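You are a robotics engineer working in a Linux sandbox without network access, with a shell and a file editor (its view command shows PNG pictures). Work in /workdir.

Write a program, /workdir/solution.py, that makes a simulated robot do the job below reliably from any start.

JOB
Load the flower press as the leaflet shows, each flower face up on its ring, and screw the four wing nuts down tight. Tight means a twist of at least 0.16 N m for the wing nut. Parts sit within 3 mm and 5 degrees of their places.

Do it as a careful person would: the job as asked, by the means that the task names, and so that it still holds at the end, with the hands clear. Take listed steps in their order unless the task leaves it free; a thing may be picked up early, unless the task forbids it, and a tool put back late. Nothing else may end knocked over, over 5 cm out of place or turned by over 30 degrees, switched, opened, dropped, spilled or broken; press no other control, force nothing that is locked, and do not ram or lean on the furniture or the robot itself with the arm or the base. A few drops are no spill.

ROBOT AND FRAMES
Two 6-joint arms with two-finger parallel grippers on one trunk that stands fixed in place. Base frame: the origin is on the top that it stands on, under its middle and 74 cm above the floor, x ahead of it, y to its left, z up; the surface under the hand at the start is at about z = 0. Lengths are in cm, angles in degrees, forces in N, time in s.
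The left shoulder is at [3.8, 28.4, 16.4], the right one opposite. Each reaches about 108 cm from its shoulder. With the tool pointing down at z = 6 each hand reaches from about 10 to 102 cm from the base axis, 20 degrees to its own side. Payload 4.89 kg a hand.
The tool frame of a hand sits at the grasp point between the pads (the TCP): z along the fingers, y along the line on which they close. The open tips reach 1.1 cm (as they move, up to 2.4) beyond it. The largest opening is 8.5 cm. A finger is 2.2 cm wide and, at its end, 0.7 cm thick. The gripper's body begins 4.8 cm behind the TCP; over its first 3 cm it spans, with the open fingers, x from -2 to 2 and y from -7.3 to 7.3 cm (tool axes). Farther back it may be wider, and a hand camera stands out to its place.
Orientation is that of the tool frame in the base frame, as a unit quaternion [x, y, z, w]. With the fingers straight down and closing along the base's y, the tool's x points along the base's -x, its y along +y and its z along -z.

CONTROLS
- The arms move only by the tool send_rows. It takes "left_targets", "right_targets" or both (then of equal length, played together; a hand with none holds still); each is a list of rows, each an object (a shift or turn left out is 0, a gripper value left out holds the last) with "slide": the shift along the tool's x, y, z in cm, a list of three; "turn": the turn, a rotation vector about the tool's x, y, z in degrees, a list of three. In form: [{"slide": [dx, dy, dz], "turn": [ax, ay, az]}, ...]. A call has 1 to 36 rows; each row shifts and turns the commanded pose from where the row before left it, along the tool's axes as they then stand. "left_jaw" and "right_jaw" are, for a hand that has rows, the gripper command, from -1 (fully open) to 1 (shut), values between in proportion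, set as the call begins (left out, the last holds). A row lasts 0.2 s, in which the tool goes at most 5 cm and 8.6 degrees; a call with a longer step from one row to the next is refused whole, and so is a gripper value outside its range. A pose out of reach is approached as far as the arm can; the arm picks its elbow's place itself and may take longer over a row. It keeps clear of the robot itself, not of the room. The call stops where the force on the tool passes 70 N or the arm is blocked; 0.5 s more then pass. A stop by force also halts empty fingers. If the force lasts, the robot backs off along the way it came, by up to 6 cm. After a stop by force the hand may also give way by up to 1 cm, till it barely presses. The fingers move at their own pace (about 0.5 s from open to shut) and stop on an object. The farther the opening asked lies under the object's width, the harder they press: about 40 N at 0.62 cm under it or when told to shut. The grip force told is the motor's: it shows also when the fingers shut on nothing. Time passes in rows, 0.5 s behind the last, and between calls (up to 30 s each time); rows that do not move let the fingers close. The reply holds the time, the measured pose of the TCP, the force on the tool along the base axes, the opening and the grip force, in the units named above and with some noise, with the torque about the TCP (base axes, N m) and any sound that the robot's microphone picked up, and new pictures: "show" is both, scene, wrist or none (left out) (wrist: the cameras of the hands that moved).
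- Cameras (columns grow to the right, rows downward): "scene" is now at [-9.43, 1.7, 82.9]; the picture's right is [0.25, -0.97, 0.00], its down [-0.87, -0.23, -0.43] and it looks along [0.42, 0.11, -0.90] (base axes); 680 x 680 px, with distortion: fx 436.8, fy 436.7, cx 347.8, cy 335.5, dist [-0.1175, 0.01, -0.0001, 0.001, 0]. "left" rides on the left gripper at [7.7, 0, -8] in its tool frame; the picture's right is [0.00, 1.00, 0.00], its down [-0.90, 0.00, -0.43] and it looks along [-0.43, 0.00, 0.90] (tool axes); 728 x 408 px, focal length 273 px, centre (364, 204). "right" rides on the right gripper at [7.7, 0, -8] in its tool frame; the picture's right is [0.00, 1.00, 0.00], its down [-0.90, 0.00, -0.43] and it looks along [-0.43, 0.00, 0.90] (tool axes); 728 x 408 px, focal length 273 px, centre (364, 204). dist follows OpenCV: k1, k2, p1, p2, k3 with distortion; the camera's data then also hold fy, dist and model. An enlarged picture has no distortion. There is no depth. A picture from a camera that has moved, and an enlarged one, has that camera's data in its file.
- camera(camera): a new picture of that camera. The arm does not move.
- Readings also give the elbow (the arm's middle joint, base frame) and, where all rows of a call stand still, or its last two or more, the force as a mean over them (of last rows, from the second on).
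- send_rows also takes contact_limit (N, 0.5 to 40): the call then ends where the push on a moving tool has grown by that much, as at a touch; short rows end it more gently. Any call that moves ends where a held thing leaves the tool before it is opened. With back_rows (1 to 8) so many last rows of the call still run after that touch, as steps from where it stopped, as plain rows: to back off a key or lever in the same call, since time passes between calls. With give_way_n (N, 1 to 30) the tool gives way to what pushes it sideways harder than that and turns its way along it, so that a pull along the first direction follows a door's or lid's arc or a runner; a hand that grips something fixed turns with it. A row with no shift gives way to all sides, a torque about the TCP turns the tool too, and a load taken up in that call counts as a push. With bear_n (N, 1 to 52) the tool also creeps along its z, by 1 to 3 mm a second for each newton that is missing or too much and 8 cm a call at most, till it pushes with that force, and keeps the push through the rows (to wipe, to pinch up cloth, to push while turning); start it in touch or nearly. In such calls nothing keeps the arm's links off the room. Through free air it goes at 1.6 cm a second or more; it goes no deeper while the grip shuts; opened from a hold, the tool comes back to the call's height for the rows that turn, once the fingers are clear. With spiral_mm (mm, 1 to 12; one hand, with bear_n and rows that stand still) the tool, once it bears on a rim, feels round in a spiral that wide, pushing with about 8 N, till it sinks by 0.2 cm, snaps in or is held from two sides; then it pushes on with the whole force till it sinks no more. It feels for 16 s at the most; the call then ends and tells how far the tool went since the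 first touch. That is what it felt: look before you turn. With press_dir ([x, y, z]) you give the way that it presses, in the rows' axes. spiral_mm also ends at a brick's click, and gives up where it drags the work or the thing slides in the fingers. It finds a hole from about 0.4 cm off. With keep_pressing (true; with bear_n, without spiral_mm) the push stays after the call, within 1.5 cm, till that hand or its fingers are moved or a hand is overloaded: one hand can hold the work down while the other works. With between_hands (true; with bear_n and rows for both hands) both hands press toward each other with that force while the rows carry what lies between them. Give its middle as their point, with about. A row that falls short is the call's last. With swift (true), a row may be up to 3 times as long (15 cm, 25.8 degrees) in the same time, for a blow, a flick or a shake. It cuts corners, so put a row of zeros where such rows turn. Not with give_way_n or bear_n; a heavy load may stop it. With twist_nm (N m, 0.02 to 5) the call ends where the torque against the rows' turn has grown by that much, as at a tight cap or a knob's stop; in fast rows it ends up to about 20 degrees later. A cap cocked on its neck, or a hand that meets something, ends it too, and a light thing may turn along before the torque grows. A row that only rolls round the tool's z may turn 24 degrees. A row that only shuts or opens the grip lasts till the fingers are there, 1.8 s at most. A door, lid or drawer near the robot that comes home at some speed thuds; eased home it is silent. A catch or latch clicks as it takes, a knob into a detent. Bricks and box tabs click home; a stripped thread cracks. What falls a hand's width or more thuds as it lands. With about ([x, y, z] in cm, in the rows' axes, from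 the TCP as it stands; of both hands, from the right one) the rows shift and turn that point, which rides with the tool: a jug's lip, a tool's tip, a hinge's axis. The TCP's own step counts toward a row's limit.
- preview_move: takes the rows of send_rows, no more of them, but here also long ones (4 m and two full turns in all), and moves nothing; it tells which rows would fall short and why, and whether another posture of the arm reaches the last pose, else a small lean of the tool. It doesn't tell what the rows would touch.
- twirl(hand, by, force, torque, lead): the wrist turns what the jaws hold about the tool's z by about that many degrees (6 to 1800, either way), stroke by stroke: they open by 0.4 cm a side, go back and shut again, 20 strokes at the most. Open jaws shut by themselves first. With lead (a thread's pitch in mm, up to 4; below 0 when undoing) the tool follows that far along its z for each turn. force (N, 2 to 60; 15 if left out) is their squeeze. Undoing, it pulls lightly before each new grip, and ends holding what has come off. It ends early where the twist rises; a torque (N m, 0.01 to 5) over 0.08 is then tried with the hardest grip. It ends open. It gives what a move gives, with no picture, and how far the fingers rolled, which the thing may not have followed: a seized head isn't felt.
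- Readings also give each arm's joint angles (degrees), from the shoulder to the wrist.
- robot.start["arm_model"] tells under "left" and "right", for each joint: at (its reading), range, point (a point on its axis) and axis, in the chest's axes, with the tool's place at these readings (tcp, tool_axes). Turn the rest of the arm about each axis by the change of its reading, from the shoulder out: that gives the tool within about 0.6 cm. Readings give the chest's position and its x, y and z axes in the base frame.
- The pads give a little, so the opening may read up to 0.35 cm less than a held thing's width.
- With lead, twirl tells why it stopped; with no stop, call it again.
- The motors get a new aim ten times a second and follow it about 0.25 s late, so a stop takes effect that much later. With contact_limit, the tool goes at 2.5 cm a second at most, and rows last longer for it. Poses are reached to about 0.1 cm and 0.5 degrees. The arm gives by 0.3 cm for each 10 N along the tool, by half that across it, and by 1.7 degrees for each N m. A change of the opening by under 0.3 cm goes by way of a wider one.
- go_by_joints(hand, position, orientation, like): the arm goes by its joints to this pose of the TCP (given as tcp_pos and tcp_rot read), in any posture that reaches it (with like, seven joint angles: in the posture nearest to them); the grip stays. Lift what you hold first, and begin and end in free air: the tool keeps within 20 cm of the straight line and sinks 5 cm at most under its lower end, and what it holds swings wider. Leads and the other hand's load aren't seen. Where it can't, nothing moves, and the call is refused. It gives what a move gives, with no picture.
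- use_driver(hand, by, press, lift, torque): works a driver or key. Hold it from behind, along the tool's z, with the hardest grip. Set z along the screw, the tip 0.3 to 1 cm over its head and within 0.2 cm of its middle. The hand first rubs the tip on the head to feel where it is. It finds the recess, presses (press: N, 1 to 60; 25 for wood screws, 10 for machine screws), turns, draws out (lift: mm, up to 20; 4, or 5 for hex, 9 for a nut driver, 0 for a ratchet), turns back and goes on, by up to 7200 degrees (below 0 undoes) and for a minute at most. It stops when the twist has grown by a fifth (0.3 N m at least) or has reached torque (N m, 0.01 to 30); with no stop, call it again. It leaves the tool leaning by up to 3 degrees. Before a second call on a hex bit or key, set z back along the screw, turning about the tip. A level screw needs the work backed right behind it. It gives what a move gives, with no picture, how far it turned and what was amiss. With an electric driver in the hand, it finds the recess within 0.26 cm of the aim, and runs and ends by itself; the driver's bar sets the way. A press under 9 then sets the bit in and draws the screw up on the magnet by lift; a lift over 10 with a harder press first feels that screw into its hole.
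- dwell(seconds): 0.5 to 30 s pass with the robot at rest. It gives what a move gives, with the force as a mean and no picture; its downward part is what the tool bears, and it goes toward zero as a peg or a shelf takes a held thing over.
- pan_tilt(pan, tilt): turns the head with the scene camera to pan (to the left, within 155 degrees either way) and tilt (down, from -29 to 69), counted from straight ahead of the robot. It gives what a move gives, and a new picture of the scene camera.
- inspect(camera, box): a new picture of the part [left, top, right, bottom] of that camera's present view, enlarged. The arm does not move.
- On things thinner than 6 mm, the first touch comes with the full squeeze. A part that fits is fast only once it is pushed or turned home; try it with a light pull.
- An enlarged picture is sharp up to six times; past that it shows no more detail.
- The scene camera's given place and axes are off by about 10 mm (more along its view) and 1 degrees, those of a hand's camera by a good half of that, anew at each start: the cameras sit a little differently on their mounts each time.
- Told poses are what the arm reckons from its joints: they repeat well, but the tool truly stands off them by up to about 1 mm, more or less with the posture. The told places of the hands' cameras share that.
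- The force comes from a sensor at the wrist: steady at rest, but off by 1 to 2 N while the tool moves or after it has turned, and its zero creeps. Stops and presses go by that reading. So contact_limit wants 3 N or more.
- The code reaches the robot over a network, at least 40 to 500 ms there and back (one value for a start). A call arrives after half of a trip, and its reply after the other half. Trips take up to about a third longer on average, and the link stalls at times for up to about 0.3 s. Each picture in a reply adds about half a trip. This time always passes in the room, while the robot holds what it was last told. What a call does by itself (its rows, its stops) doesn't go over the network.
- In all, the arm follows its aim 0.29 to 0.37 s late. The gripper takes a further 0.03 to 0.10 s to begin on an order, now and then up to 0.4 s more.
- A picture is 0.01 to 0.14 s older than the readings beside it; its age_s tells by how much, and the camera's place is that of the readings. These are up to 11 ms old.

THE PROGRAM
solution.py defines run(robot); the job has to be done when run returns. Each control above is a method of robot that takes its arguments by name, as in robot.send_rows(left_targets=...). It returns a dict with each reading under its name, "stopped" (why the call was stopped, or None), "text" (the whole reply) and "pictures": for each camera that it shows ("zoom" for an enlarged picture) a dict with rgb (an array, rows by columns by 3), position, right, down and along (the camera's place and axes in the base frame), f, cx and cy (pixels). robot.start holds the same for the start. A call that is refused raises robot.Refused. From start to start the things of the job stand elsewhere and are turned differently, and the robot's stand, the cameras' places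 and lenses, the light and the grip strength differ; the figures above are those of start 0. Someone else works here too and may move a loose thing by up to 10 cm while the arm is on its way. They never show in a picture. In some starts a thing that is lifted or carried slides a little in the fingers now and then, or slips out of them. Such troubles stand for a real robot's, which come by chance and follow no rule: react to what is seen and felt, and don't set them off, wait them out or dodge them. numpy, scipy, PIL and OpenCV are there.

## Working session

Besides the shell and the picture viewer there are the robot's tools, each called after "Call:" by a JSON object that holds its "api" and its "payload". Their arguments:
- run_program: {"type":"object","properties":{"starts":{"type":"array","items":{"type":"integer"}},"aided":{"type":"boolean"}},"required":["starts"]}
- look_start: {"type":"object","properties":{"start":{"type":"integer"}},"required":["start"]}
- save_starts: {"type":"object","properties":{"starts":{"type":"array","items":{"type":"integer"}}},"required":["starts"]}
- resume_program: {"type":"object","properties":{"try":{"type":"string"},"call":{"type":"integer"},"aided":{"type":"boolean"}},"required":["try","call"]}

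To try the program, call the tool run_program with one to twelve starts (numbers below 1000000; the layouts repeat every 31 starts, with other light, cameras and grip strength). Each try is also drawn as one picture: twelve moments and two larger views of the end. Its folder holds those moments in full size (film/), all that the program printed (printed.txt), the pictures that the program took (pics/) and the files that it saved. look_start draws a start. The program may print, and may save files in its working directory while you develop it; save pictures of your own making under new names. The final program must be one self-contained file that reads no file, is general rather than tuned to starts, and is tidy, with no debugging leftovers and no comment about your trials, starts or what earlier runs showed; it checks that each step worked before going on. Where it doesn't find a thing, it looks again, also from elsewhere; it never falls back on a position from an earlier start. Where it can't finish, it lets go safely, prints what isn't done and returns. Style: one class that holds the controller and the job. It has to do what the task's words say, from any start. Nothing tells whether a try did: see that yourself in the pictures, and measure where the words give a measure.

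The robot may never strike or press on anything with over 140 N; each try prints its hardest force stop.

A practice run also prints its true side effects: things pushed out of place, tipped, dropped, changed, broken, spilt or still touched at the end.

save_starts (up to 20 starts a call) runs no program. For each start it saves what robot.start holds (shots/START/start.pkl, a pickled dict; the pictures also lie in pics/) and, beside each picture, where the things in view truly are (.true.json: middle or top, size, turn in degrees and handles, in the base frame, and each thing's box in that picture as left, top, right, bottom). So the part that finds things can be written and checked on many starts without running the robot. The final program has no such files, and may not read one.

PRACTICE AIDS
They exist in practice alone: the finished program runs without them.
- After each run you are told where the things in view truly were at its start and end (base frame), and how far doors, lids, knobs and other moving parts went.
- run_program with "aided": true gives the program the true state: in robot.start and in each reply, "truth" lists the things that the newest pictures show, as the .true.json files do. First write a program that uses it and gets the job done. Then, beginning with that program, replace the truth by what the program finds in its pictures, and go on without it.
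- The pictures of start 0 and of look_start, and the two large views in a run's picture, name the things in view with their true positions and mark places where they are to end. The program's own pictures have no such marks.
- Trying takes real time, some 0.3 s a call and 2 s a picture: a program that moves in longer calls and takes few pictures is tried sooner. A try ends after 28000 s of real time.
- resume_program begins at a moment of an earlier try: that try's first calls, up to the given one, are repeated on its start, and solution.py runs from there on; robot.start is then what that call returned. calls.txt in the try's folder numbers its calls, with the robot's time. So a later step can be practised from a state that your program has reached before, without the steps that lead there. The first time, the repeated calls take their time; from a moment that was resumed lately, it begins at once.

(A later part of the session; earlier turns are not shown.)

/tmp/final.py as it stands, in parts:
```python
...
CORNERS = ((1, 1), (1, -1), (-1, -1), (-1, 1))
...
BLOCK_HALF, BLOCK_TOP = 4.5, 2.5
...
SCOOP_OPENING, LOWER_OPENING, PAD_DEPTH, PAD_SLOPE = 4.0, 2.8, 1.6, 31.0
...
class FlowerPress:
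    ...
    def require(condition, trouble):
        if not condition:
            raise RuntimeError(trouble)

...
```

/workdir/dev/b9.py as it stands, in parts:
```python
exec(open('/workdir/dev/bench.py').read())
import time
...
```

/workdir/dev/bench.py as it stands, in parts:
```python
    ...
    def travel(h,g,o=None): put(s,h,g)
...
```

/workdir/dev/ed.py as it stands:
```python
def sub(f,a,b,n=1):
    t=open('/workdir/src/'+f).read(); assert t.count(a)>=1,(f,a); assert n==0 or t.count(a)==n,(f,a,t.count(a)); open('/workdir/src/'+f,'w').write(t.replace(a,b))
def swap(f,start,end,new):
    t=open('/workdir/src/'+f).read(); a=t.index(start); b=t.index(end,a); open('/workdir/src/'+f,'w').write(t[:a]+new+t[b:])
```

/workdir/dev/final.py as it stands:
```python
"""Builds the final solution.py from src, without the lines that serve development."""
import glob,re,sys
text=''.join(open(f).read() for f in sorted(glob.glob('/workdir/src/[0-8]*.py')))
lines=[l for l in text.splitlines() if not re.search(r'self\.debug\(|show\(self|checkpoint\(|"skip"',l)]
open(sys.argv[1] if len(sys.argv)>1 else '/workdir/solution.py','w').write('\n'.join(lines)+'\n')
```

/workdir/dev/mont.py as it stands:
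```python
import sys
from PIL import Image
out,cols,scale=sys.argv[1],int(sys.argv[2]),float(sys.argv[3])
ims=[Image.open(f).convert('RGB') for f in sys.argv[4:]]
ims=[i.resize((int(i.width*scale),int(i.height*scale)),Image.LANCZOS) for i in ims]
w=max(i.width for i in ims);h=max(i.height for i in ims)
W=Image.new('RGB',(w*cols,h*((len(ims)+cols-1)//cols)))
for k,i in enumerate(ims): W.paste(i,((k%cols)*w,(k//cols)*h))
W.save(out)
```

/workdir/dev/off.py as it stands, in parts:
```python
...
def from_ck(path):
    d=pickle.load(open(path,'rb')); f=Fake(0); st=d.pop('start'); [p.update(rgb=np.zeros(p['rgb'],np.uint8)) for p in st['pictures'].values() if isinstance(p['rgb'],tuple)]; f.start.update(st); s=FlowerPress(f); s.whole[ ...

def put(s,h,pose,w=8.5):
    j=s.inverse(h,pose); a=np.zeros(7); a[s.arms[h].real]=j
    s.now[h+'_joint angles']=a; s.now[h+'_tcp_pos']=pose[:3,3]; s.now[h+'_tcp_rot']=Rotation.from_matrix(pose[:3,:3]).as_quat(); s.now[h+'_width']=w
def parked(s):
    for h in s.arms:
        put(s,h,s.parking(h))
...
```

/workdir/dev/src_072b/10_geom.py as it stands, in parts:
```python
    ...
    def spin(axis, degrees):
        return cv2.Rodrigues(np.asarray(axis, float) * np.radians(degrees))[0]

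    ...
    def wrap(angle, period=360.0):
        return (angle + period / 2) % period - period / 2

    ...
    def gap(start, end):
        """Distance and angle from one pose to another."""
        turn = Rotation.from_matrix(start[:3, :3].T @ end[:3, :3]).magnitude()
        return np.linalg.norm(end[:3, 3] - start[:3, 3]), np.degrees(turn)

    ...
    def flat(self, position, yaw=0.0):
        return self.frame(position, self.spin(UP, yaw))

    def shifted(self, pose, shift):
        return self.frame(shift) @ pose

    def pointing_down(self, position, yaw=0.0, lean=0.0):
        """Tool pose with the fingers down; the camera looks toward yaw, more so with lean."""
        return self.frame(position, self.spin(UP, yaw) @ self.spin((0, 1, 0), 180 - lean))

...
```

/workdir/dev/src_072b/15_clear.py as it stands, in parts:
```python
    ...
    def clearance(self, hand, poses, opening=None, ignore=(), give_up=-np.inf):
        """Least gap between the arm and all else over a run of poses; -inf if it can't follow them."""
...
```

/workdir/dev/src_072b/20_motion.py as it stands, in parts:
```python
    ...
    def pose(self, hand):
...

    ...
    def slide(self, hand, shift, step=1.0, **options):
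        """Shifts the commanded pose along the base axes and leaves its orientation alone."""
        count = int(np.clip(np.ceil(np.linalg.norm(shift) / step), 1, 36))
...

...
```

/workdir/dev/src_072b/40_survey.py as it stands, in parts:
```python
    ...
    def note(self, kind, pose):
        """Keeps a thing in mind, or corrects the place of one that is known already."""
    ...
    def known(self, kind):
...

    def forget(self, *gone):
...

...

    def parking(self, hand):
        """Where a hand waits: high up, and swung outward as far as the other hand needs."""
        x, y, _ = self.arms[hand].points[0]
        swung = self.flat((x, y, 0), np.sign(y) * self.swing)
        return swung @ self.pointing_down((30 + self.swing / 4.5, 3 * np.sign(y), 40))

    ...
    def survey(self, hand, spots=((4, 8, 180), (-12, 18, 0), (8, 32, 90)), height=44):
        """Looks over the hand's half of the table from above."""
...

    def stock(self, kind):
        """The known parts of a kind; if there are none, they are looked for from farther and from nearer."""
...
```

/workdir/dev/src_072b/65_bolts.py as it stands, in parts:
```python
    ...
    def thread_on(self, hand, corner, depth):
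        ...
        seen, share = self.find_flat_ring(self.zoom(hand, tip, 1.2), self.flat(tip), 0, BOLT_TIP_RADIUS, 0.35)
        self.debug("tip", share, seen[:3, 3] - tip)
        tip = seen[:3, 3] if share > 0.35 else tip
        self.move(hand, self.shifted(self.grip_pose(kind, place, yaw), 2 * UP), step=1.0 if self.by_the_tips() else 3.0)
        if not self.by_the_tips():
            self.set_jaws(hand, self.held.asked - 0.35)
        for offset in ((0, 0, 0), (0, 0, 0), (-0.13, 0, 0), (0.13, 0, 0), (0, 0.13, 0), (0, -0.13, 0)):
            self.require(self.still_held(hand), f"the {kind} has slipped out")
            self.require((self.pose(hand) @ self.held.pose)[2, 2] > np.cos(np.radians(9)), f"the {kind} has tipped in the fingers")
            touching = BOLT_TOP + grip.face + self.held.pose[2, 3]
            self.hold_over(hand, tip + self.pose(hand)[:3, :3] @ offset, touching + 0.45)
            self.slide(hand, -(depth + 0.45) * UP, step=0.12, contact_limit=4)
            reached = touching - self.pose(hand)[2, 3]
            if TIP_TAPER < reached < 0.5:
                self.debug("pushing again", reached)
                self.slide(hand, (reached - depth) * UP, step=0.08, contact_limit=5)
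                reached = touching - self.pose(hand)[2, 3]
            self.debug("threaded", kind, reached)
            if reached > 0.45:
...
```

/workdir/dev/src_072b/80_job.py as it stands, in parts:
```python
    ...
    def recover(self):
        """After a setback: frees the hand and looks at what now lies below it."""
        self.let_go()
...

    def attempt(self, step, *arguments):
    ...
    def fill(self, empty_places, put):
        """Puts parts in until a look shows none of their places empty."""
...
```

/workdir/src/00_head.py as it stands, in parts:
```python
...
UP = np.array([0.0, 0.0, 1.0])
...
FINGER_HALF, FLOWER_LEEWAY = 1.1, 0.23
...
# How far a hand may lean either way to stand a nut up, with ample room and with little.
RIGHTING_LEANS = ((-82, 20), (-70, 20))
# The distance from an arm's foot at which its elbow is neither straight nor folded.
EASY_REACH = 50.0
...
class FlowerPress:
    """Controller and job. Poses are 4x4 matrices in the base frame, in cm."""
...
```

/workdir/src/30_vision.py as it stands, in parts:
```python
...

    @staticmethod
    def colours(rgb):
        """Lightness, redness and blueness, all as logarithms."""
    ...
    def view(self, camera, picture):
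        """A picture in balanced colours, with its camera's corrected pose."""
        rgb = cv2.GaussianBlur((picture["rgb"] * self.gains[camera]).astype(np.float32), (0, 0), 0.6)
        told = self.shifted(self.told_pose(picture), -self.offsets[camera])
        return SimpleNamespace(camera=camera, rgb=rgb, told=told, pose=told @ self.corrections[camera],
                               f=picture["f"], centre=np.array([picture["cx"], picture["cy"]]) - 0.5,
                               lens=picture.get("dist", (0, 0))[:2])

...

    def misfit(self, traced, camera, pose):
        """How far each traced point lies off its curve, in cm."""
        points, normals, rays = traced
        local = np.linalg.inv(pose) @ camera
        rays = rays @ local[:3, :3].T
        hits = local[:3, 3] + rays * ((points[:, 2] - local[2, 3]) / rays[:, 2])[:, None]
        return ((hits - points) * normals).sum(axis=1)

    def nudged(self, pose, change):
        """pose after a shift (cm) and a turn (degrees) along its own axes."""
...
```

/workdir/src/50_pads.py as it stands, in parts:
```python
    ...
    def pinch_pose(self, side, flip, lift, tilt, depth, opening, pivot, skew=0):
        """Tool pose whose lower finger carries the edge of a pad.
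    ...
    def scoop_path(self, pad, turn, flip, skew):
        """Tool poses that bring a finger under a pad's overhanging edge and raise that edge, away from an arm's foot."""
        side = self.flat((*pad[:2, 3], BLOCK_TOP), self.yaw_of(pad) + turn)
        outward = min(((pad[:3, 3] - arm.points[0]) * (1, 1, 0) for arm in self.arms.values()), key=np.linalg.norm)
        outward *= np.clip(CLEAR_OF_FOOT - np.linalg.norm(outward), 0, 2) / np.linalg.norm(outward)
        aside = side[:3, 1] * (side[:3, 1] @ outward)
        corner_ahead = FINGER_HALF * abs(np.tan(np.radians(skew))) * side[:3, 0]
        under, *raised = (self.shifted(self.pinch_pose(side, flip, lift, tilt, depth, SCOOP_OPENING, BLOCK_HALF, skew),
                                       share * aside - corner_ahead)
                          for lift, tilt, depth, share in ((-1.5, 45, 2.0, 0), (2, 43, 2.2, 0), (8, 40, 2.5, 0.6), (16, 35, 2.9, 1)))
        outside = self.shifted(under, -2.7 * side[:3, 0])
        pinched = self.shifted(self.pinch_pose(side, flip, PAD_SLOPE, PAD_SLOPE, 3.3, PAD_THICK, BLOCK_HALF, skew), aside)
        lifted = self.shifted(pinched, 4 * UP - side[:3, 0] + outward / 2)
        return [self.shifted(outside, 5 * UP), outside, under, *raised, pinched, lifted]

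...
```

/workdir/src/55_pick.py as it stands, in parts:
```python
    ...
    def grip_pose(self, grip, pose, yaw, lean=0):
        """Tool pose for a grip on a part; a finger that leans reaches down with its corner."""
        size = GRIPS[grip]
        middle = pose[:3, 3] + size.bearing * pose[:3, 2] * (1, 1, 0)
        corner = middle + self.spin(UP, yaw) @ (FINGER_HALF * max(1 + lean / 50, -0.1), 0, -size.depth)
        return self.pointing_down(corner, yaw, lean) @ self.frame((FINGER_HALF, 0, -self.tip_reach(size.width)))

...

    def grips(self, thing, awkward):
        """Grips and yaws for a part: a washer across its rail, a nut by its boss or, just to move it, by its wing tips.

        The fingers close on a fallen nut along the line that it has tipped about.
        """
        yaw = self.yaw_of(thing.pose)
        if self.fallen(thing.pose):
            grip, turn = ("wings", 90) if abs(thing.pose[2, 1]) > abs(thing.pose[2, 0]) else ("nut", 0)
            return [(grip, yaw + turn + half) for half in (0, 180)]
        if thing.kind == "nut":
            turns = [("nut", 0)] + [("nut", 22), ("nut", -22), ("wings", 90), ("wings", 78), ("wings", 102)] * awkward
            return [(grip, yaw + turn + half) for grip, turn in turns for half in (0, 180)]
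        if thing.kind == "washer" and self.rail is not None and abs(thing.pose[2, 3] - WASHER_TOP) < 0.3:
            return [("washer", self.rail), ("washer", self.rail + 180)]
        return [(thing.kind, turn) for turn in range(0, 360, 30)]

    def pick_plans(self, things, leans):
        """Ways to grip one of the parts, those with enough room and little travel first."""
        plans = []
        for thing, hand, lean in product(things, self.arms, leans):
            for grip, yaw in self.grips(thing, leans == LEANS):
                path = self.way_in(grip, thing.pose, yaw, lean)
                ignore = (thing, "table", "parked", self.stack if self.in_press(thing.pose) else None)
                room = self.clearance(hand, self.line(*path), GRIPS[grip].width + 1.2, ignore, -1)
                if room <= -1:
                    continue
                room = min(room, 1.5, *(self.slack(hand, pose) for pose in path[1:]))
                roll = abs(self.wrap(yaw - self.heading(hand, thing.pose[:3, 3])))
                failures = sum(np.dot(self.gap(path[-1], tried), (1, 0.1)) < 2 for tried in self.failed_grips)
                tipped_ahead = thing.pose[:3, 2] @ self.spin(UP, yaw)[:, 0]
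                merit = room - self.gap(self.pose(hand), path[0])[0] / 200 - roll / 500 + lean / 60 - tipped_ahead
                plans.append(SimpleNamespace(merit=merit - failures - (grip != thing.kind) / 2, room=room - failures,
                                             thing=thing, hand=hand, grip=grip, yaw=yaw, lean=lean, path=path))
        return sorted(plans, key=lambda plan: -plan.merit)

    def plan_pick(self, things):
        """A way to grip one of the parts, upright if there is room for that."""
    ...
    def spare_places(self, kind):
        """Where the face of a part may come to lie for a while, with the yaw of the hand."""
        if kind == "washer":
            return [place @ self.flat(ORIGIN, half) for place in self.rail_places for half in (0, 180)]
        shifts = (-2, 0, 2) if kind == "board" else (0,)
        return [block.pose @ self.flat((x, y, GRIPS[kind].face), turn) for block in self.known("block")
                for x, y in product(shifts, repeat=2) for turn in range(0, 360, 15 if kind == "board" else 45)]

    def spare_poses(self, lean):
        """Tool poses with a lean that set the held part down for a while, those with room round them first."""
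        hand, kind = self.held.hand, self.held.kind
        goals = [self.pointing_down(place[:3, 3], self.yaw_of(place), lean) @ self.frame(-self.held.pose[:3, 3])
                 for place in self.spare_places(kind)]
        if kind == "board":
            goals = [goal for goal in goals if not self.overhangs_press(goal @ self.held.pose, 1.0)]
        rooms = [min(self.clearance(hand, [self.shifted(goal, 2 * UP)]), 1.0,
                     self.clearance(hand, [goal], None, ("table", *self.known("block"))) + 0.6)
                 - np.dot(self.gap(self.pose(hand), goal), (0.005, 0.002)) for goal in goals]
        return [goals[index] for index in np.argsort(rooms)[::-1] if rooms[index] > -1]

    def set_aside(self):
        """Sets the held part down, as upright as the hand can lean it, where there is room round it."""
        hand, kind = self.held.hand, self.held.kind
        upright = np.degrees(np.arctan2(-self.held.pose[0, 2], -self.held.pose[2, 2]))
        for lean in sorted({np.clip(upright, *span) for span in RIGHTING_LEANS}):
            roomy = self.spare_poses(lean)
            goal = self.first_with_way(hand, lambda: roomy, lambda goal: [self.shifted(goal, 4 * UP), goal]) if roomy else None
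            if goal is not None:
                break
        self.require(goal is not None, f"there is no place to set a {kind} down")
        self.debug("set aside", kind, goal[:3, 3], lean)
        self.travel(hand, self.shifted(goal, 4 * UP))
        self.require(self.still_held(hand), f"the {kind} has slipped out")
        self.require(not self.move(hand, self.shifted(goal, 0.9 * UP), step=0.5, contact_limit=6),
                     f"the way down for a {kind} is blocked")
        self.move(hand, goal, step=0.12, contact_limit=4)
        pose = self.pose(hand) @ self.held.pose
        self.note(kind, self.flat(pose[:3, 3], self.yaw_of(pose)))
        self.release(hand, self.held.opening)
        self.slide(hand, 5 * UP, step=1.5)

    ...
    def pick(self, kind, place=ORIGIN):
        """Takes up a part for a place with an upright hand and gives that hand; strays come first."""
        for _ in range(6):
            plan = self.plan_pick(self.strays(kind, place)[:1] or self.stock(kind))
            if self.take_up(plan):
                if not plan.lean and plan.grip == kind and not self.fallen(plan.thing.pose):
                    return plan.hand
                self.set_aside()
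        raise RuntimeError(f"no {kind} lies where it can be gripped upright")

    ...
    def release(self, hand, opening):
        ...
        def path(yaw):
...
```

```bash
cd /workdir; cat > /tmp/ed5.py <<'E'
exec(open('dev/ed.py').read())
sub('00_head.py','RIGHTING_LEANS = ((-82, 20), (-70, 20))','RIGHTING_LEANS = ((-82, 45), (-70, 20))')
sub('55_pick.py','''        corner = middle + self.spin(UP, yaw) @ (FINGER_HALF * max(1 + lean / 50, -0.1), 0, -size.depth)
''','''        depth = size.depth * ((1 + pose[2, 2]) / 2 if grip == "nut" else 1)
        corner = middle + self.spin(UP, yaw) @ (FINGER_HALF * max(1 + lean / 50, -0.1), 0, -depth)
''')
sub('55_pick.py','if abs(thing.pose[2, 1]) > abs(thing.pose[2, 0]) else ("nut", 0)','if abs(thing.pose[2, 1]) > max(abs(thing.pose[2, 0]), 0.2) else ("nut", 0)')
swap('55_pick.py','                tipped_ahead = ','        return sorted(plans, key=lambda plan: -plan.merit)\n\n    def plan_pick','''                held = np.linalg.inv(path[-1]) @ thing.pose
                topples = np.clip((self.righting(held, RIGHTING_LEANS[0])[1] - 36) / 8, 0, 2)
                merit = room - self.gap(self.pose(hand), path[0])[0] / 200 - roll / 500 + lean / 60 - topples
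                plans.append(SimpleNamespace(merit=merit - failures - (grip != thing.kind) / 2, room=room - failures - topples,
                                             thing=thing, hand=hand, grip=grip, yaw=yaw, lean=lean, path=path))
''')
sub('55_pick.py','''    def grips(self, thing, awkward):''','''    def righting(self, held, span):
        """The hand's lean within a span that stands a held part up best, and the tilt that the part keeps."""
        upright = np.degrees(np.arctan2(-held[0, 2], -held[2, 2]))
        upright = np.mean(span) + self.wrap(upright - np.mean(span))
        return np.clip(upright, *span), abs(upright - np.clip(upright, *span))

    def grips(self, thing, awkward):''')
swap('55_pick.py','        upright = np.degrees(np.arctan2(-self.held.pose[0, 2]','            roomy = self.spare_poses','''        for lean in dict.fromkeys(self.righting(self.held.pose, span)[0] for span in RIGHTING_LEANS):
''')
sub('55_pick.py','''        return [goals[index] for index in np.argsort(rooms)[::-1] if rooms[index] > -1]
''','''        cramped = [max(0, EASY_REACH / 2 - np.linalg.norm(self.from_foot(goal))) / 8 for goal in goals]
        return [goals[index] for index in np.argsort(np.subtract(cramped, rooms)) if rooms[index] > -1]
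''')
sub('50_pads.py','''        outward = min(((pad[:3, 3] - arm.points[0]) * (1, 1, 0) for arm in self.arms.values()), key=np.linalg.norm)
''','''        outward = self.from_foot(pad)
''')
sub('40_survey.py','''    def parking(self, hand):''','''    def from_foot(self, pose):
        """The level way from the nearest arm's foot to a pose."""
        return min(((pose[:3, 3] - arm.points[0]) * (1, 1, 0) for arm in self.arms.values()), key=np.linalg.norm)

    def parking(self, hand):''')
sub('55_pick.py','self.shifted(goal, 0.9 * UP), step=0.5, contact_limit=6','self.shifted(goal, 1.4 * UP), step=0.5, contact_limit=6')
sub('55_pick.py','''        for _ in range(6):
            plan = self.plan_pick(self.strays''','''        for _ in range(8):
            plan = self.plan_pick(self.strays''')
sub('55_pick.py','''self.debug("set aside", kind, goal[:3, 3], lean)''','''self.debug("set aside", kind, goal[:3, 3], lean, self.righting(self.held.pose, (lean, lean))[1])''')
E
python3 /tmp/ed5.py
cat > /tmp/t.py <<'E'
exec(open('/workdir/dev/bench.py').read())
import time
s=from_ck('runs/072_start29/ck_s9_517.pkl'); parked(s); s.in_reach=lambda h,p:True; s.travel=lambda h,g,o=None: put(s,h,g)
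s.forget(*s.known('nut')); print([b.pose[:3,3] for b in s.known('block')])
for xy,yaw,tilt,z in (((23.3,-51.4),-23,118,0.8),((40,-45),100,118,0.8),((35,18),67,118,.8),((40,-45),10,180,1.1),((40,-45),10,97,.8)):
    s.swing=0; parked(s); s.held=None
    t=s.note('nut',s.nudged(s.flat((*xy,z),yaw),(0,0,0,tilt,0,0))); t0=time.time(); p=s.plan_pick([t]); held=np.linalg.inv(p.path[-1])@t.pose
    s.forget(t); put(s,p.hand,p.path[1],3.8); s.held=SimpleNamespace(hand=p.hand,kind='nut',pose=held)
    lean,left=s.righting(held,RIGHTING_LEANS[0]); g=s.spare_poses(lean)
    print(xy,tilt,p.hand,p.grip,round(p.yaw),p.lean,round(p.room,1),'->',round(lean),round(left),len(g),g[0][:3,3] if g else None,s.clearance(p.hand,g[:1],None,s.known('block')) if g else None,round(time.time()-t0,1))
E
python3 /tmp/t.py
cat > dev/e91.py <<'E'
def run(robot):
    global TRIES
    TRIES=2
    s=FlowerPress(robot); s.attempt(s.get_ready)
    s.attempt(s.lay_pad); s.attempt(s.lay_board)
    nut=max(s.known('nut'),key=lambda t:t.pose[0,3]); rest=[t for t in s.known('nut') if t is not nut]; stock=s.stock
    mine=lambda kind:[t for t in stock(kind) if all(s.gap(t.pose,r.pose)[0]>2.4 for r in rest)]
    s.stock=lambda kind: mine(kind) or (s.survey(s.busy) or mine(kind))
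    try:
      hand=s.attempt(s.pick,'nut')
      for k in range(2):
        side=np.sign(s.arms[hand].points[0][1])
        free=max(((x,side*y) for x in range(30,46,2) for y in range(14,50,2)),key=lambda p:s.clearance(hand,[s.pointing_down((*p,3),0)],3,('table',)))
        s.travel(hand,s.pointing_down((*free,8+k),0,-72)); s.release(hand,3.2); s.slide(hand,5*UP,step=2)
        s.recover(); hand=s.attempt(s.pick,'nut'); print('nut picked',k)
        if s.ncalls>330: break
    except Exception as e: print('FAILED',e)
E
dev/mk.sh dev/e91.py
```

```text
[array([24.14, 42.24,  2.5 ]), array([49.6 , 30.98,  2.5 ]), array([20.27, 19.22,  2.5 ]), array([ 29.64, -18.04,   2.46])]
(23.3, -51.4) 118 right wings 247 -62 1.5 -> 45 11 10 [ 31.28 -18.55   4.73] 2.895579114690945 0.2
(40, -45) 118 right wings 190 0 1.5 -> -82 36 2 [ 30.3  -19.3    4.03] 1.6314918633628395 0.1
(35, 18) 118 right wings 157 0 1.5 -> -82 36 2 [21.65 19.56  4.07] 1.4424795368125327 0.1
(40, -45) 180 right nut 10 0 -0.5 -> -82 98 2 [ 30.74 -20.14   3.79] 1.3904755275010032 0.3
(40, -45) 97 right wings 100 0 1.5 -> -82 15 2 [ 30.3  -19.3    4.08] 1.6770752630447774 0.1
```

```bash
cd /workdir; sed -i 's/for turn in range(0, 360, 15 if kind == "board" else 45)\]/for turn in range(0, 360, 15)]/' src/55_pick.py; python3 /tmp/t.py; dev/mk.sh dev/e91.py
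```

```text
[array([24.14, 42.24,  2.5 ]), array([49.6 , 30.98,  2.5 ]), array([20.27, 19.22,  2.5 ]), array([ 29.64, -18.04,   2.46])]
(23.3, -51.4) 118 right wings 247 -62 1.5 -> 45 11 34 [ 30.9  -16.88   4.73] 1.808107584919259 0.3
(40, -45) 118 right wings 190 0 1.5 -> -82 36 10 [ 29.58 -19.46   4.03] 1.6314557692991656 0.2
(35, 18) 118 right wings 157 0 1.5 -> -82 36 11 [21.51 19.9   4.07] 1.6747427540816986 0.2
(40, -45) 180 right nut 10 0 -0.5 -> -82 98 10 [ 31.25 -19.78   3.79] 1.3904908186553087 0.4
(40, -45) 97 right wings 100 0 1.5 -> -82 15 11 [ 30.6  -19.08   4.08] 1.6770917472143836 0.2
```

Call:
{"api": "run_program", "payload": {"starts": [29,53,12,8]}}

```text
start 29: the program ran to its end; ended at 287 s after 234 calls; force stops 0; side effects: none; picture: runs/074_start29/film.png
truly, at the start (base frame, cm): blotter pad middle [20.4, 19.3, 2.9], turned -121.0 degrees; blotter pad middle [24.1, 42.2, 2.9], turned -90.0 degrees; blotter pad middle [49.7, 31.0, 2.9], turned -68.0 degrees; daisy head middle [47.2, 13.6, 2.3], turned -95.0 degrees; daisy head middle [46.6, 6.4, 2.3], turned -95.0 degrees; daisy head middle [46.0, -0.7, 2.3], turned -95.0 degrees; daisy head middle [45.4, -7.9, 2.3], turned -95.0 degrees; gerbera head middle [44.7, -15.9, 2.3], turned -95.0 degrees; press top board middle [29.7, -18.1, 4.6], turned -107.0 degrees; washer middle [22.1, -32.2, 1.9], turned -90.0 degrees; washer middle [27.1, -32.2, 1.9], turned -90.0 degrees; washer middle [32.1, -32.1, 1.9], turned -90.0 degrees; wing nut middle [22.0, -48.4, 1.0], turned -17.0 degrees; wing nut middle [6.9, -19.8, 1.0], turned -26.0 degrees; wing nut middle [45.1, -29.9, 1.0], turned 169.0 degrees; wing nut middle [43.7, -38.4, 1.0], turned -173.0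 degrees
truly, at the end (base frame, cm): blotter pad middle [20.4, 19.3, 2.9], turned -121.0 degrees; blotter pad middle [24.1, 42.2, 2.9], turned -90.0 degrees; blotter pad middle [30.5, 3.1, 2.2], turned -90.0 degrees; daisy head middle [47.2, 13.6, 2.3], turned -95.0 degrees; daisy head middle [46.6, 6.4, 2.3], turned -95.0 degrees; daisy head middle [46.0, -0.7, 2.3], turned -95.0 degrees; daisy head middle [45.4, -7.9, 2.3], turned -95.0 degrees; gerbera head middle [44.7, -15.9, 2.3], turned -95.0 degrees; press top board middle [30.5, 3.0, 4.6], turned -90.0 degrees; washer middle [17.1, -32.2, 1.9], turned -90.0 degrees; washer middle [22.1, -32.2, 1.9], turned -90.0 degrees; washer middle [27.1, -32.2, 1.9], turned -90.0 degrees; washer middle [32.1, -32.1, 1.9], turned -90.0 degrees; wing nut middle [21.8, -48.5, 1.0], turned -15.0 degrees; wing nut middle [6.9, -19.8, 1.0], turned -26.0 degrees; wing nut middle [23.5, -47.9, 1.5], turned 0.0 degrees
nut picked 0
FAILED list index out of range

start 53: the program ran to its end; ended at 425 s after 304 calls; force stops 0; side effects: press nut1 is still touched; picture: runs/074_start53/film.png
truly, at the start (base frame, cm): blotter pad middle [23.1, 29.0, 2.9], turned -102.0 degrees; blotter pad middle [24.5, 53.4, 2.9], turned -89.0 degrees; blotter pad middle [53.5, 38.9, 2.9], turned -73.0 degrees; daisy head middle [48.0, 17.0, 2.3], turned -102.0 degrees; daisy head middle [46.5, 9.9, 2.3], turned -102.0 degrees; daisy head middle [45.1, 2.9, 2.3], turned -102.0 degrees; daisy head middle [43.6, -4.2, 2.3], turned -102.0 degrees; gerbera head middle [42.0, -12.0, 2.3], turned -102.0 degrees; press top board middle [21.9, -4.0, 4.6], turned -124.0 degrees; washer middle [25.0, -22.2, 1.9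], turned -90.0 degrees; washer middle [30.0, -22.2, 1.9], turned -90.0 degrees; washer middle [35.0, -22.2, 1.9], turned -90.0 degrees; washer middle [40.0, -22.2, 1.9], turned -90.0 degrees; wing nut middle [30.7, -29.8, 1.8], turned -156.0 degrees; wing nut middle [46.7, -24.9, 1.0], turned 157.0 degrees; wing nut middle [16.5, -30.8, 1.0], turned 123.0 degrees
truly, at the end (base frame, cm): blotter pad middle [30.4, 13.0, 2.2], turned -90.0 degrees; blotter pad middle [24.5, 53.4, 2.9], turned -89.0 degrees; blotter pad middle [53.5, 38.9, 2.9], turned -73.0 degrees; daisy head middle [48.0, 17.0, 2.3], turned -102.0 degrees; daisy head middle [46.5, 9.9, 2.3], turned -102.0 degrees; daisy head middle [45.1, 2.9, 2.3], turned -102.0 degrees; daisy head middle [43.6, -4.2, 2.3], turned -102.0 degrees; press top board middle [30.5, 13.0, 4.6], turned -90.0 degrees; wing nut middle [23.5, -5.9, 8.0], turned 131.0 degrees; wing nut middle [16.5, -30.8, 1.0], turned 123.0 degrees; wing nut middle [29.2, -38.6, 1.0], turned 55.0 degrees; rest block middle [21.9, -4.0, 1.3], turned -124.0 degrees; parts board middle [32.5, -25.0, 0.9], turned -90.0 degrees; peg board middle [45.0, 2.5, 1.0], turned -102.0 degrees; rest block middle [23.1, 29.0, 1.3], turned -102.0 degrees; leaflet middle [62.5, 3.3, 13.3], turned -91.0 degrees
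nut picked 0
Trying again: a nut moved while it was measured
nut picked 1

start 12: the program ran to its end; ended at 310 s after 203 calls; force stops 0; side effects: press washer3 is still touched; picture: runs/074_start12/film.png
truly, at the start (base frame, cm): blotter pad middle [18.8, 18.3, 2.9], turned -69.0 degrees; blotter pad middle [29.5, 43.1, 2.9], turned -88.0 degrees; blotter pad middle [48.3, 29.8, 2.9], turned -82.0 degrees; daisy head middle [46.0, 13.8, 2.3], turned -90.0 degrees; daisy head middle [46.0, 6.6, 2.3], turned -90.0 degrees; daisy head middle [46.0, -0.6, 2.3], turned -90.0 degrees; daisy head middle [46.0, -7.8, 2.3], turned -90.0 degrees; gerbera head middle [46.0, -15.8, 2.3], turned -90.0 degrees; press top board middle [31.9, -17.5, 4.6], turned -97.0 degrees; washer middle [28.3, -32.8, 1.9], turned -99.0 degrees; washer middle [33.2, -33.5, 1.9], turned -99.0 degrees; washer middle [38.1, -34.3, 1.9], turned -99.0 degrees; wing nut middle [10.0, -7.2, 1.0], turned -81.0 degrees; wing nut middle [7.1, -21.1, 1.0], turned -127.0 degrees; wing nut middle [54.9, -40.0, 1.0], turned 151.0 degrees; wing nut middle [45.4, -27.1, 1.0], turned 53.0 degrees
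truly, at the end (base frame, cm): blotter pad middle [18.8, 18.3, 2.9], turned -69.0 degrees; blotter pad middle [29.5, 43.1, 2.9], turned -88.0 degrees; blotter pad middle [30.5, 3.0, 2.2], turned -90.0 degrees; daisy head middle [46.0, 13.8, 2.3], turned -90.0 degrees; daisy head middle [46.0, 6.6, 2.3], turned -90.0 degrees; daisy head middle [46.0, -0.6, 2.3], turned -90.0 degrees; daisy head middle [46.0, -7.8, 2.3], turned -90.0 degrees; gerbera head middle [46.0, -15.8, 2.3], turned -90.0 degrees; press top board middle [30.5, 3.0, 4.6], turned -90.0 degrees; washer middle [23.3, -32.0, 1.9], turned -99.0 degrees; washer middle [28.2, -32.7, 1.9], turned -99.0 degrees; washer middle [33.2, -33.5, 1.9], turned -99.0 degrees; washer middle [38.1, -34.3, 1.9], turned -99.0 degrees; wing nut middle [10.0, -7.2, 1.0], turned -81.0 degrees; wing nut middle [7.1, -21.1, 1.0], turned -127.0 degrees; wing nut middle [39.2, -37.8, 1.5], turned 111.0 degrees
Trying again: the way to a nut is blocked
FAILED the way to a nut is blocked

start 8: the program ran to its end; ended at 259 s after 190 calls; force stops 0; side effects: press nut1 is still touched; flower press leaflet is still touched; picture: runs/074_start8/film.png
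truly, at the start (base frame, cm): blotter pad middle [20.5, 26.3, 2.9], turned -78.0 degrees; blotter pad middle [26.1, 55.8, 2.9], turned -89.0 degrees; blotter pad middle [51.5, 39.2, 2.9], turned -57.0 degrees; daisy head middle [44.2, 24.5, 2.3], turned -89.0 degrees; daisy head middle [44.3, 17.3, 2.3], turned -89.0 degrees; daisy head middle [44.4, 10.1, 2.3], turned -89.0 degrees; daisy head middle [44.5, 2.9, 2.3], turned -89.0 degrees; gerbera head middle [44.6, -5.1, 2.3], turned -89.0 degrees; press top board middle [20.0, -5.1, 4.6], turned -78.0 degrees; washer middle [19.7, -22.3, 1.9], turned -103.0 degrees; washer middle [24.6, -23.5, 1.9], turned -103.0 degrees; washer middle [29.5, -24.6, 1.9], turned -103.0 degrees; washer middle [34.4, -25.7, 1.9], turned -103.0 degrees; wing nut middle [45.3, -21.7, 1.0], turned 162.0 degrees; wing nut middle [51.7, -25.1, 1.0], turned 138.0 degrees; wing nut middle [33.1, -9.6, 1.0], turned 164.0 degrees
truly, at the end (base frame, cm): blotter pad middle [30.5, 13.0, 2.2], turned -90.0 degrees; blotter pad middle [26.1, 55.8, 2.9], turned -89.0 degrees; blotter pad middle [51.5, 39.2, 2.9], turned -57.0 degrees; daisy head middle [44.2, 24.5, 2.3], turned -89.0 degrees; daisy head middle [44.3, 17.3, 2.3], turned -89.0 degrees; daisy head middle [44.4, 10.1, 2.3], turned -89.0 degrees; daisy head middle [44.5, 2.9, 2.3], turned -89.0 degrees; gerbera head middle [44.6, -5.1, 2.3], turned -89.0 degrees; press top board middle [30.5, 13.0, 4.6], turned -90.0 degrees; washer middle [19.7, -22.3, 1.9], turned -103.0 degrees; washer middle [24.6, -23.5, 1.9], turned -103.0 degrees; washer middle [29.5, -24.6, 1.9], turned -103.0 degrees; washer middle [34.4, -25.7, 1.9], turned -103.0 degrees; wing nut middle [45.3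, -21.7, 1.0], turned 162.0 degrees; wing nut middle [38.4, -14.0, 12.9], turned 178.0 degrees; wing nut middle [33.1, -9.6, 1.0], turned 164.0 degrees
nut picked 0
FAILED the right hand did not get to [ 40. -14.   9.]: stopped in row 20 (right hand): the arm was blocked (hand on something outside); the commanded pose is now the measured one
```

```bash
cd /workdir; for n in 29 53 12 8; do echo == $n; grep -vE 'preview|brass|stroke|held at|sight|in hand' runs/074_start$n/log.txt | awk '{n=substr($2,2)+0} n>=143' | cut -c1-150 | head -32; done; python3 dev/mont.py /tmp/m.png 4 0.6 runs/074_start12/pics/$(ls runs/074_start12/pics | grep png | sort -n | tail -1) runs/074_start12/pics/$(ls runs/074_start12/pics | grep png | sort -n | tail -2 | head -1) runs/074_start29/pics/$(ls runs/074_start29/pics | grep png | sort -n | tail -1) runs/074_start8/film/11*.png
```

```text
== 29
[184s #146] board short 0.071
[187s #149] pick nut right [ 44.78 -29.3    1.  ] nut 328.718 0 1.5 0
[193s #155] locate nut [ 45.08 -29.88   1.03] miss 0.013
[200s #160] gripped right [45.08, -29.84, 2.66] F [0.0, -0.2, -0.2] T [0.01, 0.01, 0.0] w 1.55 20.2 
[213s #174] pick nut right [ 28.33 -47.84   1.  ] nut -20.807 -20 1.5 0
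[218s #180] locate nut [ 28.24 -47.88   1.02] miss 0.009
[226s #186] gripped right [28.6, -48.01, 2.87] F [0.4, 0.1, -0.3] T [0.01, 0.08, -0.02] w 1.48 28.0 
[228s #189] set aside nut [ 30.02 -18.23   5.35] -19.96 0.0
[239s #197] pick nut right [ 29.78 -18.02   3.55] nut 349.875 0 0.387 0
[242s #203] locate nut [ 29.77 -18.01   3.53] miss 0.016
[249s #208] gripped right [29.79, -18.02, 5.12] F [0.0, 0.0, -0.2] T [-0.01, 0.0, 0.0] w 1.55 20.0 
== 53
[214s #143] pick nut right [ 46.67 -24.62   1.  ] nut 317.133 0 1.5 0
[222s #149] locate nut [ 46.66 -24.81   0.99] miss 0.001
[232s #155] gripped right [46.64, -24.85, 2.59] F [0.3, 0.0, -0.7] T [0.0, 0.04, -0.01] w 1.56 30.9 
[247s #169] pick nut right [ 35.79 -50.04   1.  ] nut 43.307 0 1.5 0
[254s #175] nut outline [ 35.66 -50.22   0.82] 44.165 [ 0.04  0.88 -0.48] 0.019
[254s #176] pick nut right [ 35.66 -50.22   0.82] wings 314.165 -50 1.5 0
[262s #182] nut outline [ 35.78 -50.25   0.85] 44.106 [-0.03  0.87 -0.49] 0.04
[273s #187] gripped right [36.7, -51.16, 2.35] F [-0.6, 0.2, -0.3] T [0.0, -0.03, -0.05] w 3.84 28.3 
[275s #189] set aside nut [20.8  -2.77  4.65] 45.0 23.779
[289s #196] pick nut right [21.86 -3.98  3.89] nut 39.541 0 0.737 0
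[295s #202] locate nut [21.66 -3.71  3.51] miss 0.0
[304s #207] gripped right [21.61, -3.76, 5.1] F [-0.9, 0.2, 0.2] T [-0.02, -0.14, -0.01] w 1.56 31.8 
[320s #221] pick nut right [ 28.75 -48.27   1.  ] nut -20.285 -20 1.5 0
[327s #227] nut outline [ 29.3  -48.34   2.23] 4.974 [-0.47  0.12  0.88] 0.044
[327s #228] pick nut right [ 29.3  -48.34   2.23] nut 4.974 -20 1.5 0
[332s #234] nut outline [ 28.92 -48.29   2.63] 2.91 [ 0.13 -0.02  0.99] 0.042
[332s #234] locate nut [ 29.03 -48.29   1.84] miss 0.029
[342s #239] gripped right [29.48, -48.24, 3.73] F [-0.5, 0.7, 0.9] T [-0.07, -0.09, 0.03] w 1.68 34.7 
[344s #242] set aside nut [22.28 -4.05  5.38] -20.418 0.0
[356s #250] pick nut right [21.92 -4.02  4.37] nut 356.258 0 1.209 0
[361s #256] nut outline [21.82 -3.98  3.74] 176.322 [-0.    0.06 -1.  ] 0.036
[361s #257] pick nut right [21.82 -3.98  3.74] nut 356.322 0 -0.621 0
[367s #263] nut outline [21.87 -4.02  3.66] 175.901 [-0.04  0.05 -1.  ] 0.043
[376s #268] gripped right [21.9, -4.03, 6.06] F [0.8, 0.2, 0.3] T [-0.01, 0.08, 0.01] w 1.68 33.5 
[378s #270] set aside nut [23.4  -5.81  3.82] -82.0 100.52
[389s #277] pick nut right [21.86 -3.99  4.46] nut 133.387 0 1.308 0
[399s #283] locate nut [23.45 -5.93  3.46] miss 0.022
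[399s #283] SETBACK a nut moved while it was measured
[407s #291] pick nut right [23.45 -5.81  3.5 ] nut 130.992 0 0.343 0
[415s #297] locate nut [23.44 -5.94  3.48] miss 0.016
[423s #302] gripped right [23.47, -5.9, 5.06] F [0.3, -0.6, 0.7] T [0.04, 0.05, -0.02] w 1.56 30.0 
== 12
[231s #145] pick nut right [ 54.96 -40.03   1.  ] nut 313.685 0 1.5 0
[238s #151] locate nut [ 54.93 -40.11   0.92] miss 0.003
[248s #156] gripped right [54.94, -40.12, 2.55] F [-0.3, -0.8, 0.2] T [0.09, -0.05, -0.01] w 1.55 25.3 
[264s #170] pick nut right [ 39.18 -37.94   1.  ] nut 284.339 0 1.247 0
[273s #176] nut outline [ 39.26 -37.8    1.62] -69.383 [ 0.27  0.96 -0.03] 0.047
[273s #177] pick nut right [ 39.26 -37.8    1.62] wings 20.617 0 -0.856 0
[282s #183] nut outline [ 39.31 -37.88   1.54] -68.823 [ 0.2   0.98 -0.06] 0.031
[289s #186] SETBACK the way to a nut is blocked
[296s #194] pick nut right [ 39.31 -37.88   1.54] wings 21.177 0 -1.933 0
[304s #200] nut outline [ 39.33 -37.87   1.47] -68.175 [ 0.16  0.99 -0.03] 0.035
== 8
[182s #143] pick nut left [ 51.62 -24.31   1.  ] nut 305.653 0 1.5 0
[188s #149] locate nut [ 51.81 -24.92   1.01] miss 0.019
[195s #154] gripped left [51.82, -24.91, 2.65] F [-0.4, 0.0, -0.1] T [0.0, -0.07, -0.01] w 1.56 19.8 
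[227s #174] pick nut right [26.01 27.94  1.  ] nut 1.958 0 -0.301 90
[245s #181] locate nut [26.15 28.01  1.11] miss 0.045
[252s #186] gripped right [26.16, 27.93, 2.74] F [0.0, -0.2, 0.3] T [0.0, -0.02, 0.01] w 1.56 18.7 
```

View /tmp/m.png

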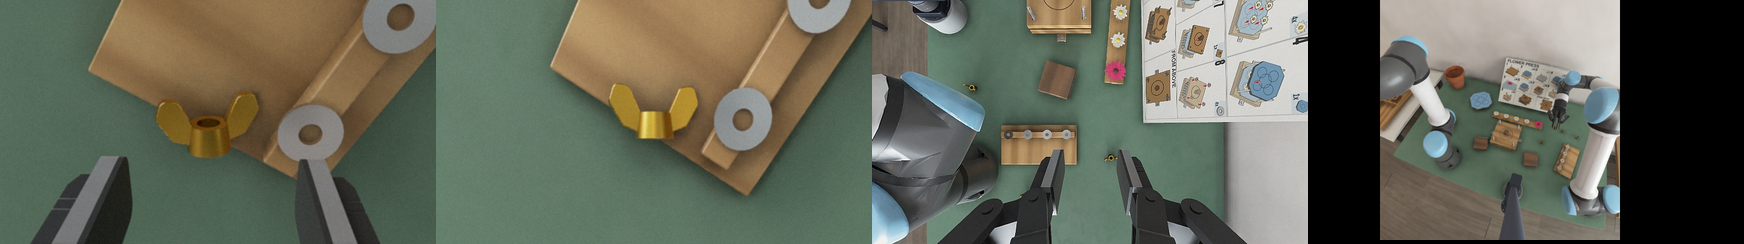

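```bash
cd /workdir; rm -rf dev/src_072b; cp -r src dev/src_075; python3 dev/final.py; cat > dev/lint.py <<'E'
import ast,re,sys
src=open('/workdir/solution.py').read(); tree=ast.parse(src)
names=[n.id for n in ast.walk(tree) if isinstance(n,ast.Name) and isinstance(n.ctx,ast.Load)]
attrs=[n.attr for n in ast.walk(tree) if isinstance(n,ast.Attribute) and isinstance(n.ctx,ast.Load)]
for n in tree.body:
    if isinstance(n,(ast.Import,ast.ImportFrom)):
        for a in n.names:
            if (a.asname or a.name) not in names: print('unused import',a.name)
    if isinstance(n,ast.Assign):
        for t in ast.walk(n):
            if isinstance(t,ast.Name) and isinstance(t.ctx,ast.Store) and t.id not in names: print('unused const',t.id)
import builtins
glob={t.id for n in tree.body if isinstance(n,ast.Assign) for t in ast.walk(n) if isinstance(t,ast.Name)}|{(a.asname or a.name) for n in tree.body if isinstance(n,(ast.Import,ast.ImportFrom)) for a in n.names}|{'FlowerPress'}|set(dir(builtins))
cls=[n for n in tree.body if isinstance(n,ast.ClassDef)][0]
methods={f.name for f in cls.body if isinstance(f,ast.FunctionDef)}
stored={n.attr for n in ast.walk(tree) if isinstance(n,ast.Attribute) and isinstance(n.ctx,ast.Store)}
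for f in cls.body:
    if isinstance(f,ast.FunctionDef):
        if f.name not in attrs and f.name!='__init__': print('unused method',f.name)
        st={n.id for n in ast.walk(f) if isinstance(n,ast.Name) and isinstance(n.ctx,ast.Store)}|{a.arg for n in ast.walk(f) if isinstance(n,ast.arguments) for a in n.args+n.kwonlyargs+[x for x in (n.vararg,n.kwarg) if x]}|{n.name for n in ast.walk(f) if isinstance(n,(ast.FunctionDef,ast.ExceptHandler)) and n.name and n is not f}
        ld={n.id for n in ast.walk(f) if isinstance(n,ast.Name) and isinstance(n.ctx,ast.Load)}
        if st-ld-{'_'}: print(f.name,'unused',st-ld-{'_'})
        if ld-st-glob: print(f.name,'UNDEFINED',ld-st-glob)
        for n in ast.walk(f):
            if isinstance(n,ast.Attribute) and isinstance(n.value,ast.Name) and n.value.id=='self' and n.attr not in methods|stored: print('UNDEFINED self.',n.attr)
for k in {k.arg for n in ast.walk(tree) if isinstance(n,ast.Call) and getattr(n.func,'id','')=='SimpleNamespace' for k in n.keywords}|stored:
    if k not in attrs: print('unused field',k)
print(len(src.splitlines()),'lines; long:',[(i+1,len(l)) for i,l in enumerate(src.splitlines()) if len(l)>130])
E
python3 dev/lint.py; grep -n -E "debug|show\(|checkpoint|open\(|print\(|#" solution.py | grep -v -- '-----' | cut -c1-170; sed -n '/def work/,$p' solution.py
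```

```text
misfit unused {'self'}
unused field camera
1959 lines; long: [(1175, 133), (1759, 131), (1936, 132)]
21:# Sizes of the parts, in cm.
36:# Parts that are gripped from above: their width between the fingers, how far under that the fingers are told
37:# to go, the force in N that a gentle grip must reach, how far the finger tips reach below the face that is
38:# measured, that face's height above the part's foot, how far above that face the fingers bear, and the
39:# heights that the part may lie on.
50:# The seeming shift that tells of a slide in the fingers, and how far a part that misses a bolt sinks on its tip.
52:# How far the idle arm may be swung outward, and how far a hand may lean to reach in beside an arm's foot.
54:# How far a hand may lean either way to stand a nut up, with ample room and with little.
56:# The distance from an arm's foot at which its elbow is neither straight nor folded.
58:# Pinching a pad: the openings of the fingers, how far they reach over its edge, and its slope in degrees.
60:# The distance from an arm's foot to the middle of a pad that can be raised without touching it.
62:# How far off square the fingers may cross a pad's edge.
64:# Turning a wing nut: the two openings of the fingers, the wrist angle at which a stroke ends, and the twist in N m.
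68:# The room that each thing takes: middles and half sizes of boxes, from the middle of its upper face.
86:# Colours are log(red / green) and log(blue / green).
89:# Which of x, y, z and the turns about them a fit may change.
899:        # An outline hardly tells which way a nut tilts, so a pose that needs no prop is preferred.
1913:                print(f"Trying again: {trouble}")
1948:            print("The press is loaded and its four wing nuts are tight.")
1950:            print(f"Stopped: {trouble}. Not done: {', '.join(name for name, _ in steps)}.")
    def work(self):
        pad = partial(self.attempt, self.lay_pad)
        steps = [
            ("finding the press and its parts", partial(self.attempt, self.get_ready)),
            ("making room in the press", partial(self.attempt, self.clear_press)),
            ("the first pad", pad),
            ("the daisies", partial(self.fill, partial(self.bare_rings, "daisy", CORNERS), partial(self.lay_flower, "daisy"))),
            ("the second pad", pad),
            ("the gerbera", partial(self.fill, partial(self.bare_rings, "gerbera", [(0, 0)]), partial(self.lay_flower, "gerbera"))),
            ("the third pad", pad),
            ("the top board", partial(self.attempt, self.lay_board)),
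            ("the washers", partial(self.fill, self.bare_bolts, self.lay_washer)),
            ("putting on the wing nuts", partial(self.fill, self.bolts_without_nuts, self.lay_nut)),
            *[(f"tightening wing nut {number}", partial(self.attempt, self.screw_down, corner))
              for number, corner in enumerate(CROSSWISE, 1)],
        ]
        try:
            while steps:
                steps[0][1]()
                steps.pop(0)
            print("The press is loaded and its four wing nuts are tight.")
        except Exception as trouble:
            print(f"Stopped: {trouble}. Not done: {', '.join(name for name, _ in steps)}.")
            with suppress(RuntimeError, self.robot.Refused):
                self.let_go()
        for hand in (self.busy, OTHER[self.busy]):
            with suppress(RuntimeError, self.robot.Refused):
                self.park(hand)


def run(robot):
    FlowerPress(robot).work()
```

```bash
cd /workdir; cat > /tmp/ed6.py <<'E'
exec(open('dev/ed.py').read())
sub('30_vision.py','    def misfit(self, traced, camera, pose):','    @staticmethod\n    def misfit(traced, camera, pose):')
sub('30_vision.py','SimpleNamespace(camera=camera, rgb=rgb, told','SimpleNamespace(rgb=rgb, told')
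sub('50_pads.py','''        under, *raised = (self.shifted(self.pinch_pose(side, flip, lift, tilt, depth, SCOOP_OPENING, BLOCK_HALF, skew),
                                       share * aside - corner_ahead)
                          for lift, tilt, depth, share in ((-1.5, 45, 2.0, 0), (2, 43, 2.2, 0), (8, 40, 2.5, 0.6), (16, 35, 2.9, 1)))
''','''        stages = ((-1.5, 45, 2.0, 0), (2, 43, 2.2, 0), (8, 40, 2.5, 0.6), (16, 35, 2.9, 1))
        under, *raised = (self.shifted(self.pinch_pose(side, flip, lift, tilt, depth, SCOOP_OPENING, BLOCK_HALF, skew),
                                       share * aside - corner_ahead) for lift, tilt, depth, share in stages)
''')
sub('65_bolts.py','''            self.require((self.pose(hand) @ self.held.pose)[2, 2] > np.cos(np.radians(9)), f"the {kind} has tipped in the fingers")
''','''            self.require((self.pose(hand) @ self.held.pose)[2, 2] > np.cos(np.radians(9)),
                         f"the {kind} has tipped in the fingers")
''')
sub('80_job.py','''            ("the daisies", partial(self.fill, partial(self.bare_rings, "daisy", CORNERS), partial(self.lay_flower, "daisy"))),
''','''            ("the daisies", partial(self.lay_flowers, "daisy", CORNERS)),
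''')
sub('80_job.py','''            ("the gerbera", partial(self.fill, partial(self.bare_rings, "gerbera", [(0, 0)]), partial(self.lay_flower, "gerbera"))),
''','''            ("the gerbera", partial(self.lay_flowers, "gerbera", [(0, 0)])),
''')
sub('80_job.py','''    def work(self):''','''    def lay_flowers(self, kind, corners):
        self.fill(partial(self.bare_rings, kind, corners), partial(self.lay_flower, kind))

    def work(self):''')
E
python3 /tmp/ed6.py; rm -rf dev/src_075; cp -r src dev/src_075; python3 dev/final.py; python3 dev/lint.py; python3 -m py_compile solution.py; grep -n "\.camera\b" solution.py; cp solution.py dev/solution_075.py; head -5 runs/074_start8/calls.txt
```

```text
1964 lines; long: []
1 1.2 s send_rows
2 2.3 s send_rows
3 2.5 s preview_move
4 4.9 s send_rows
5 5.0 s preview_move
```

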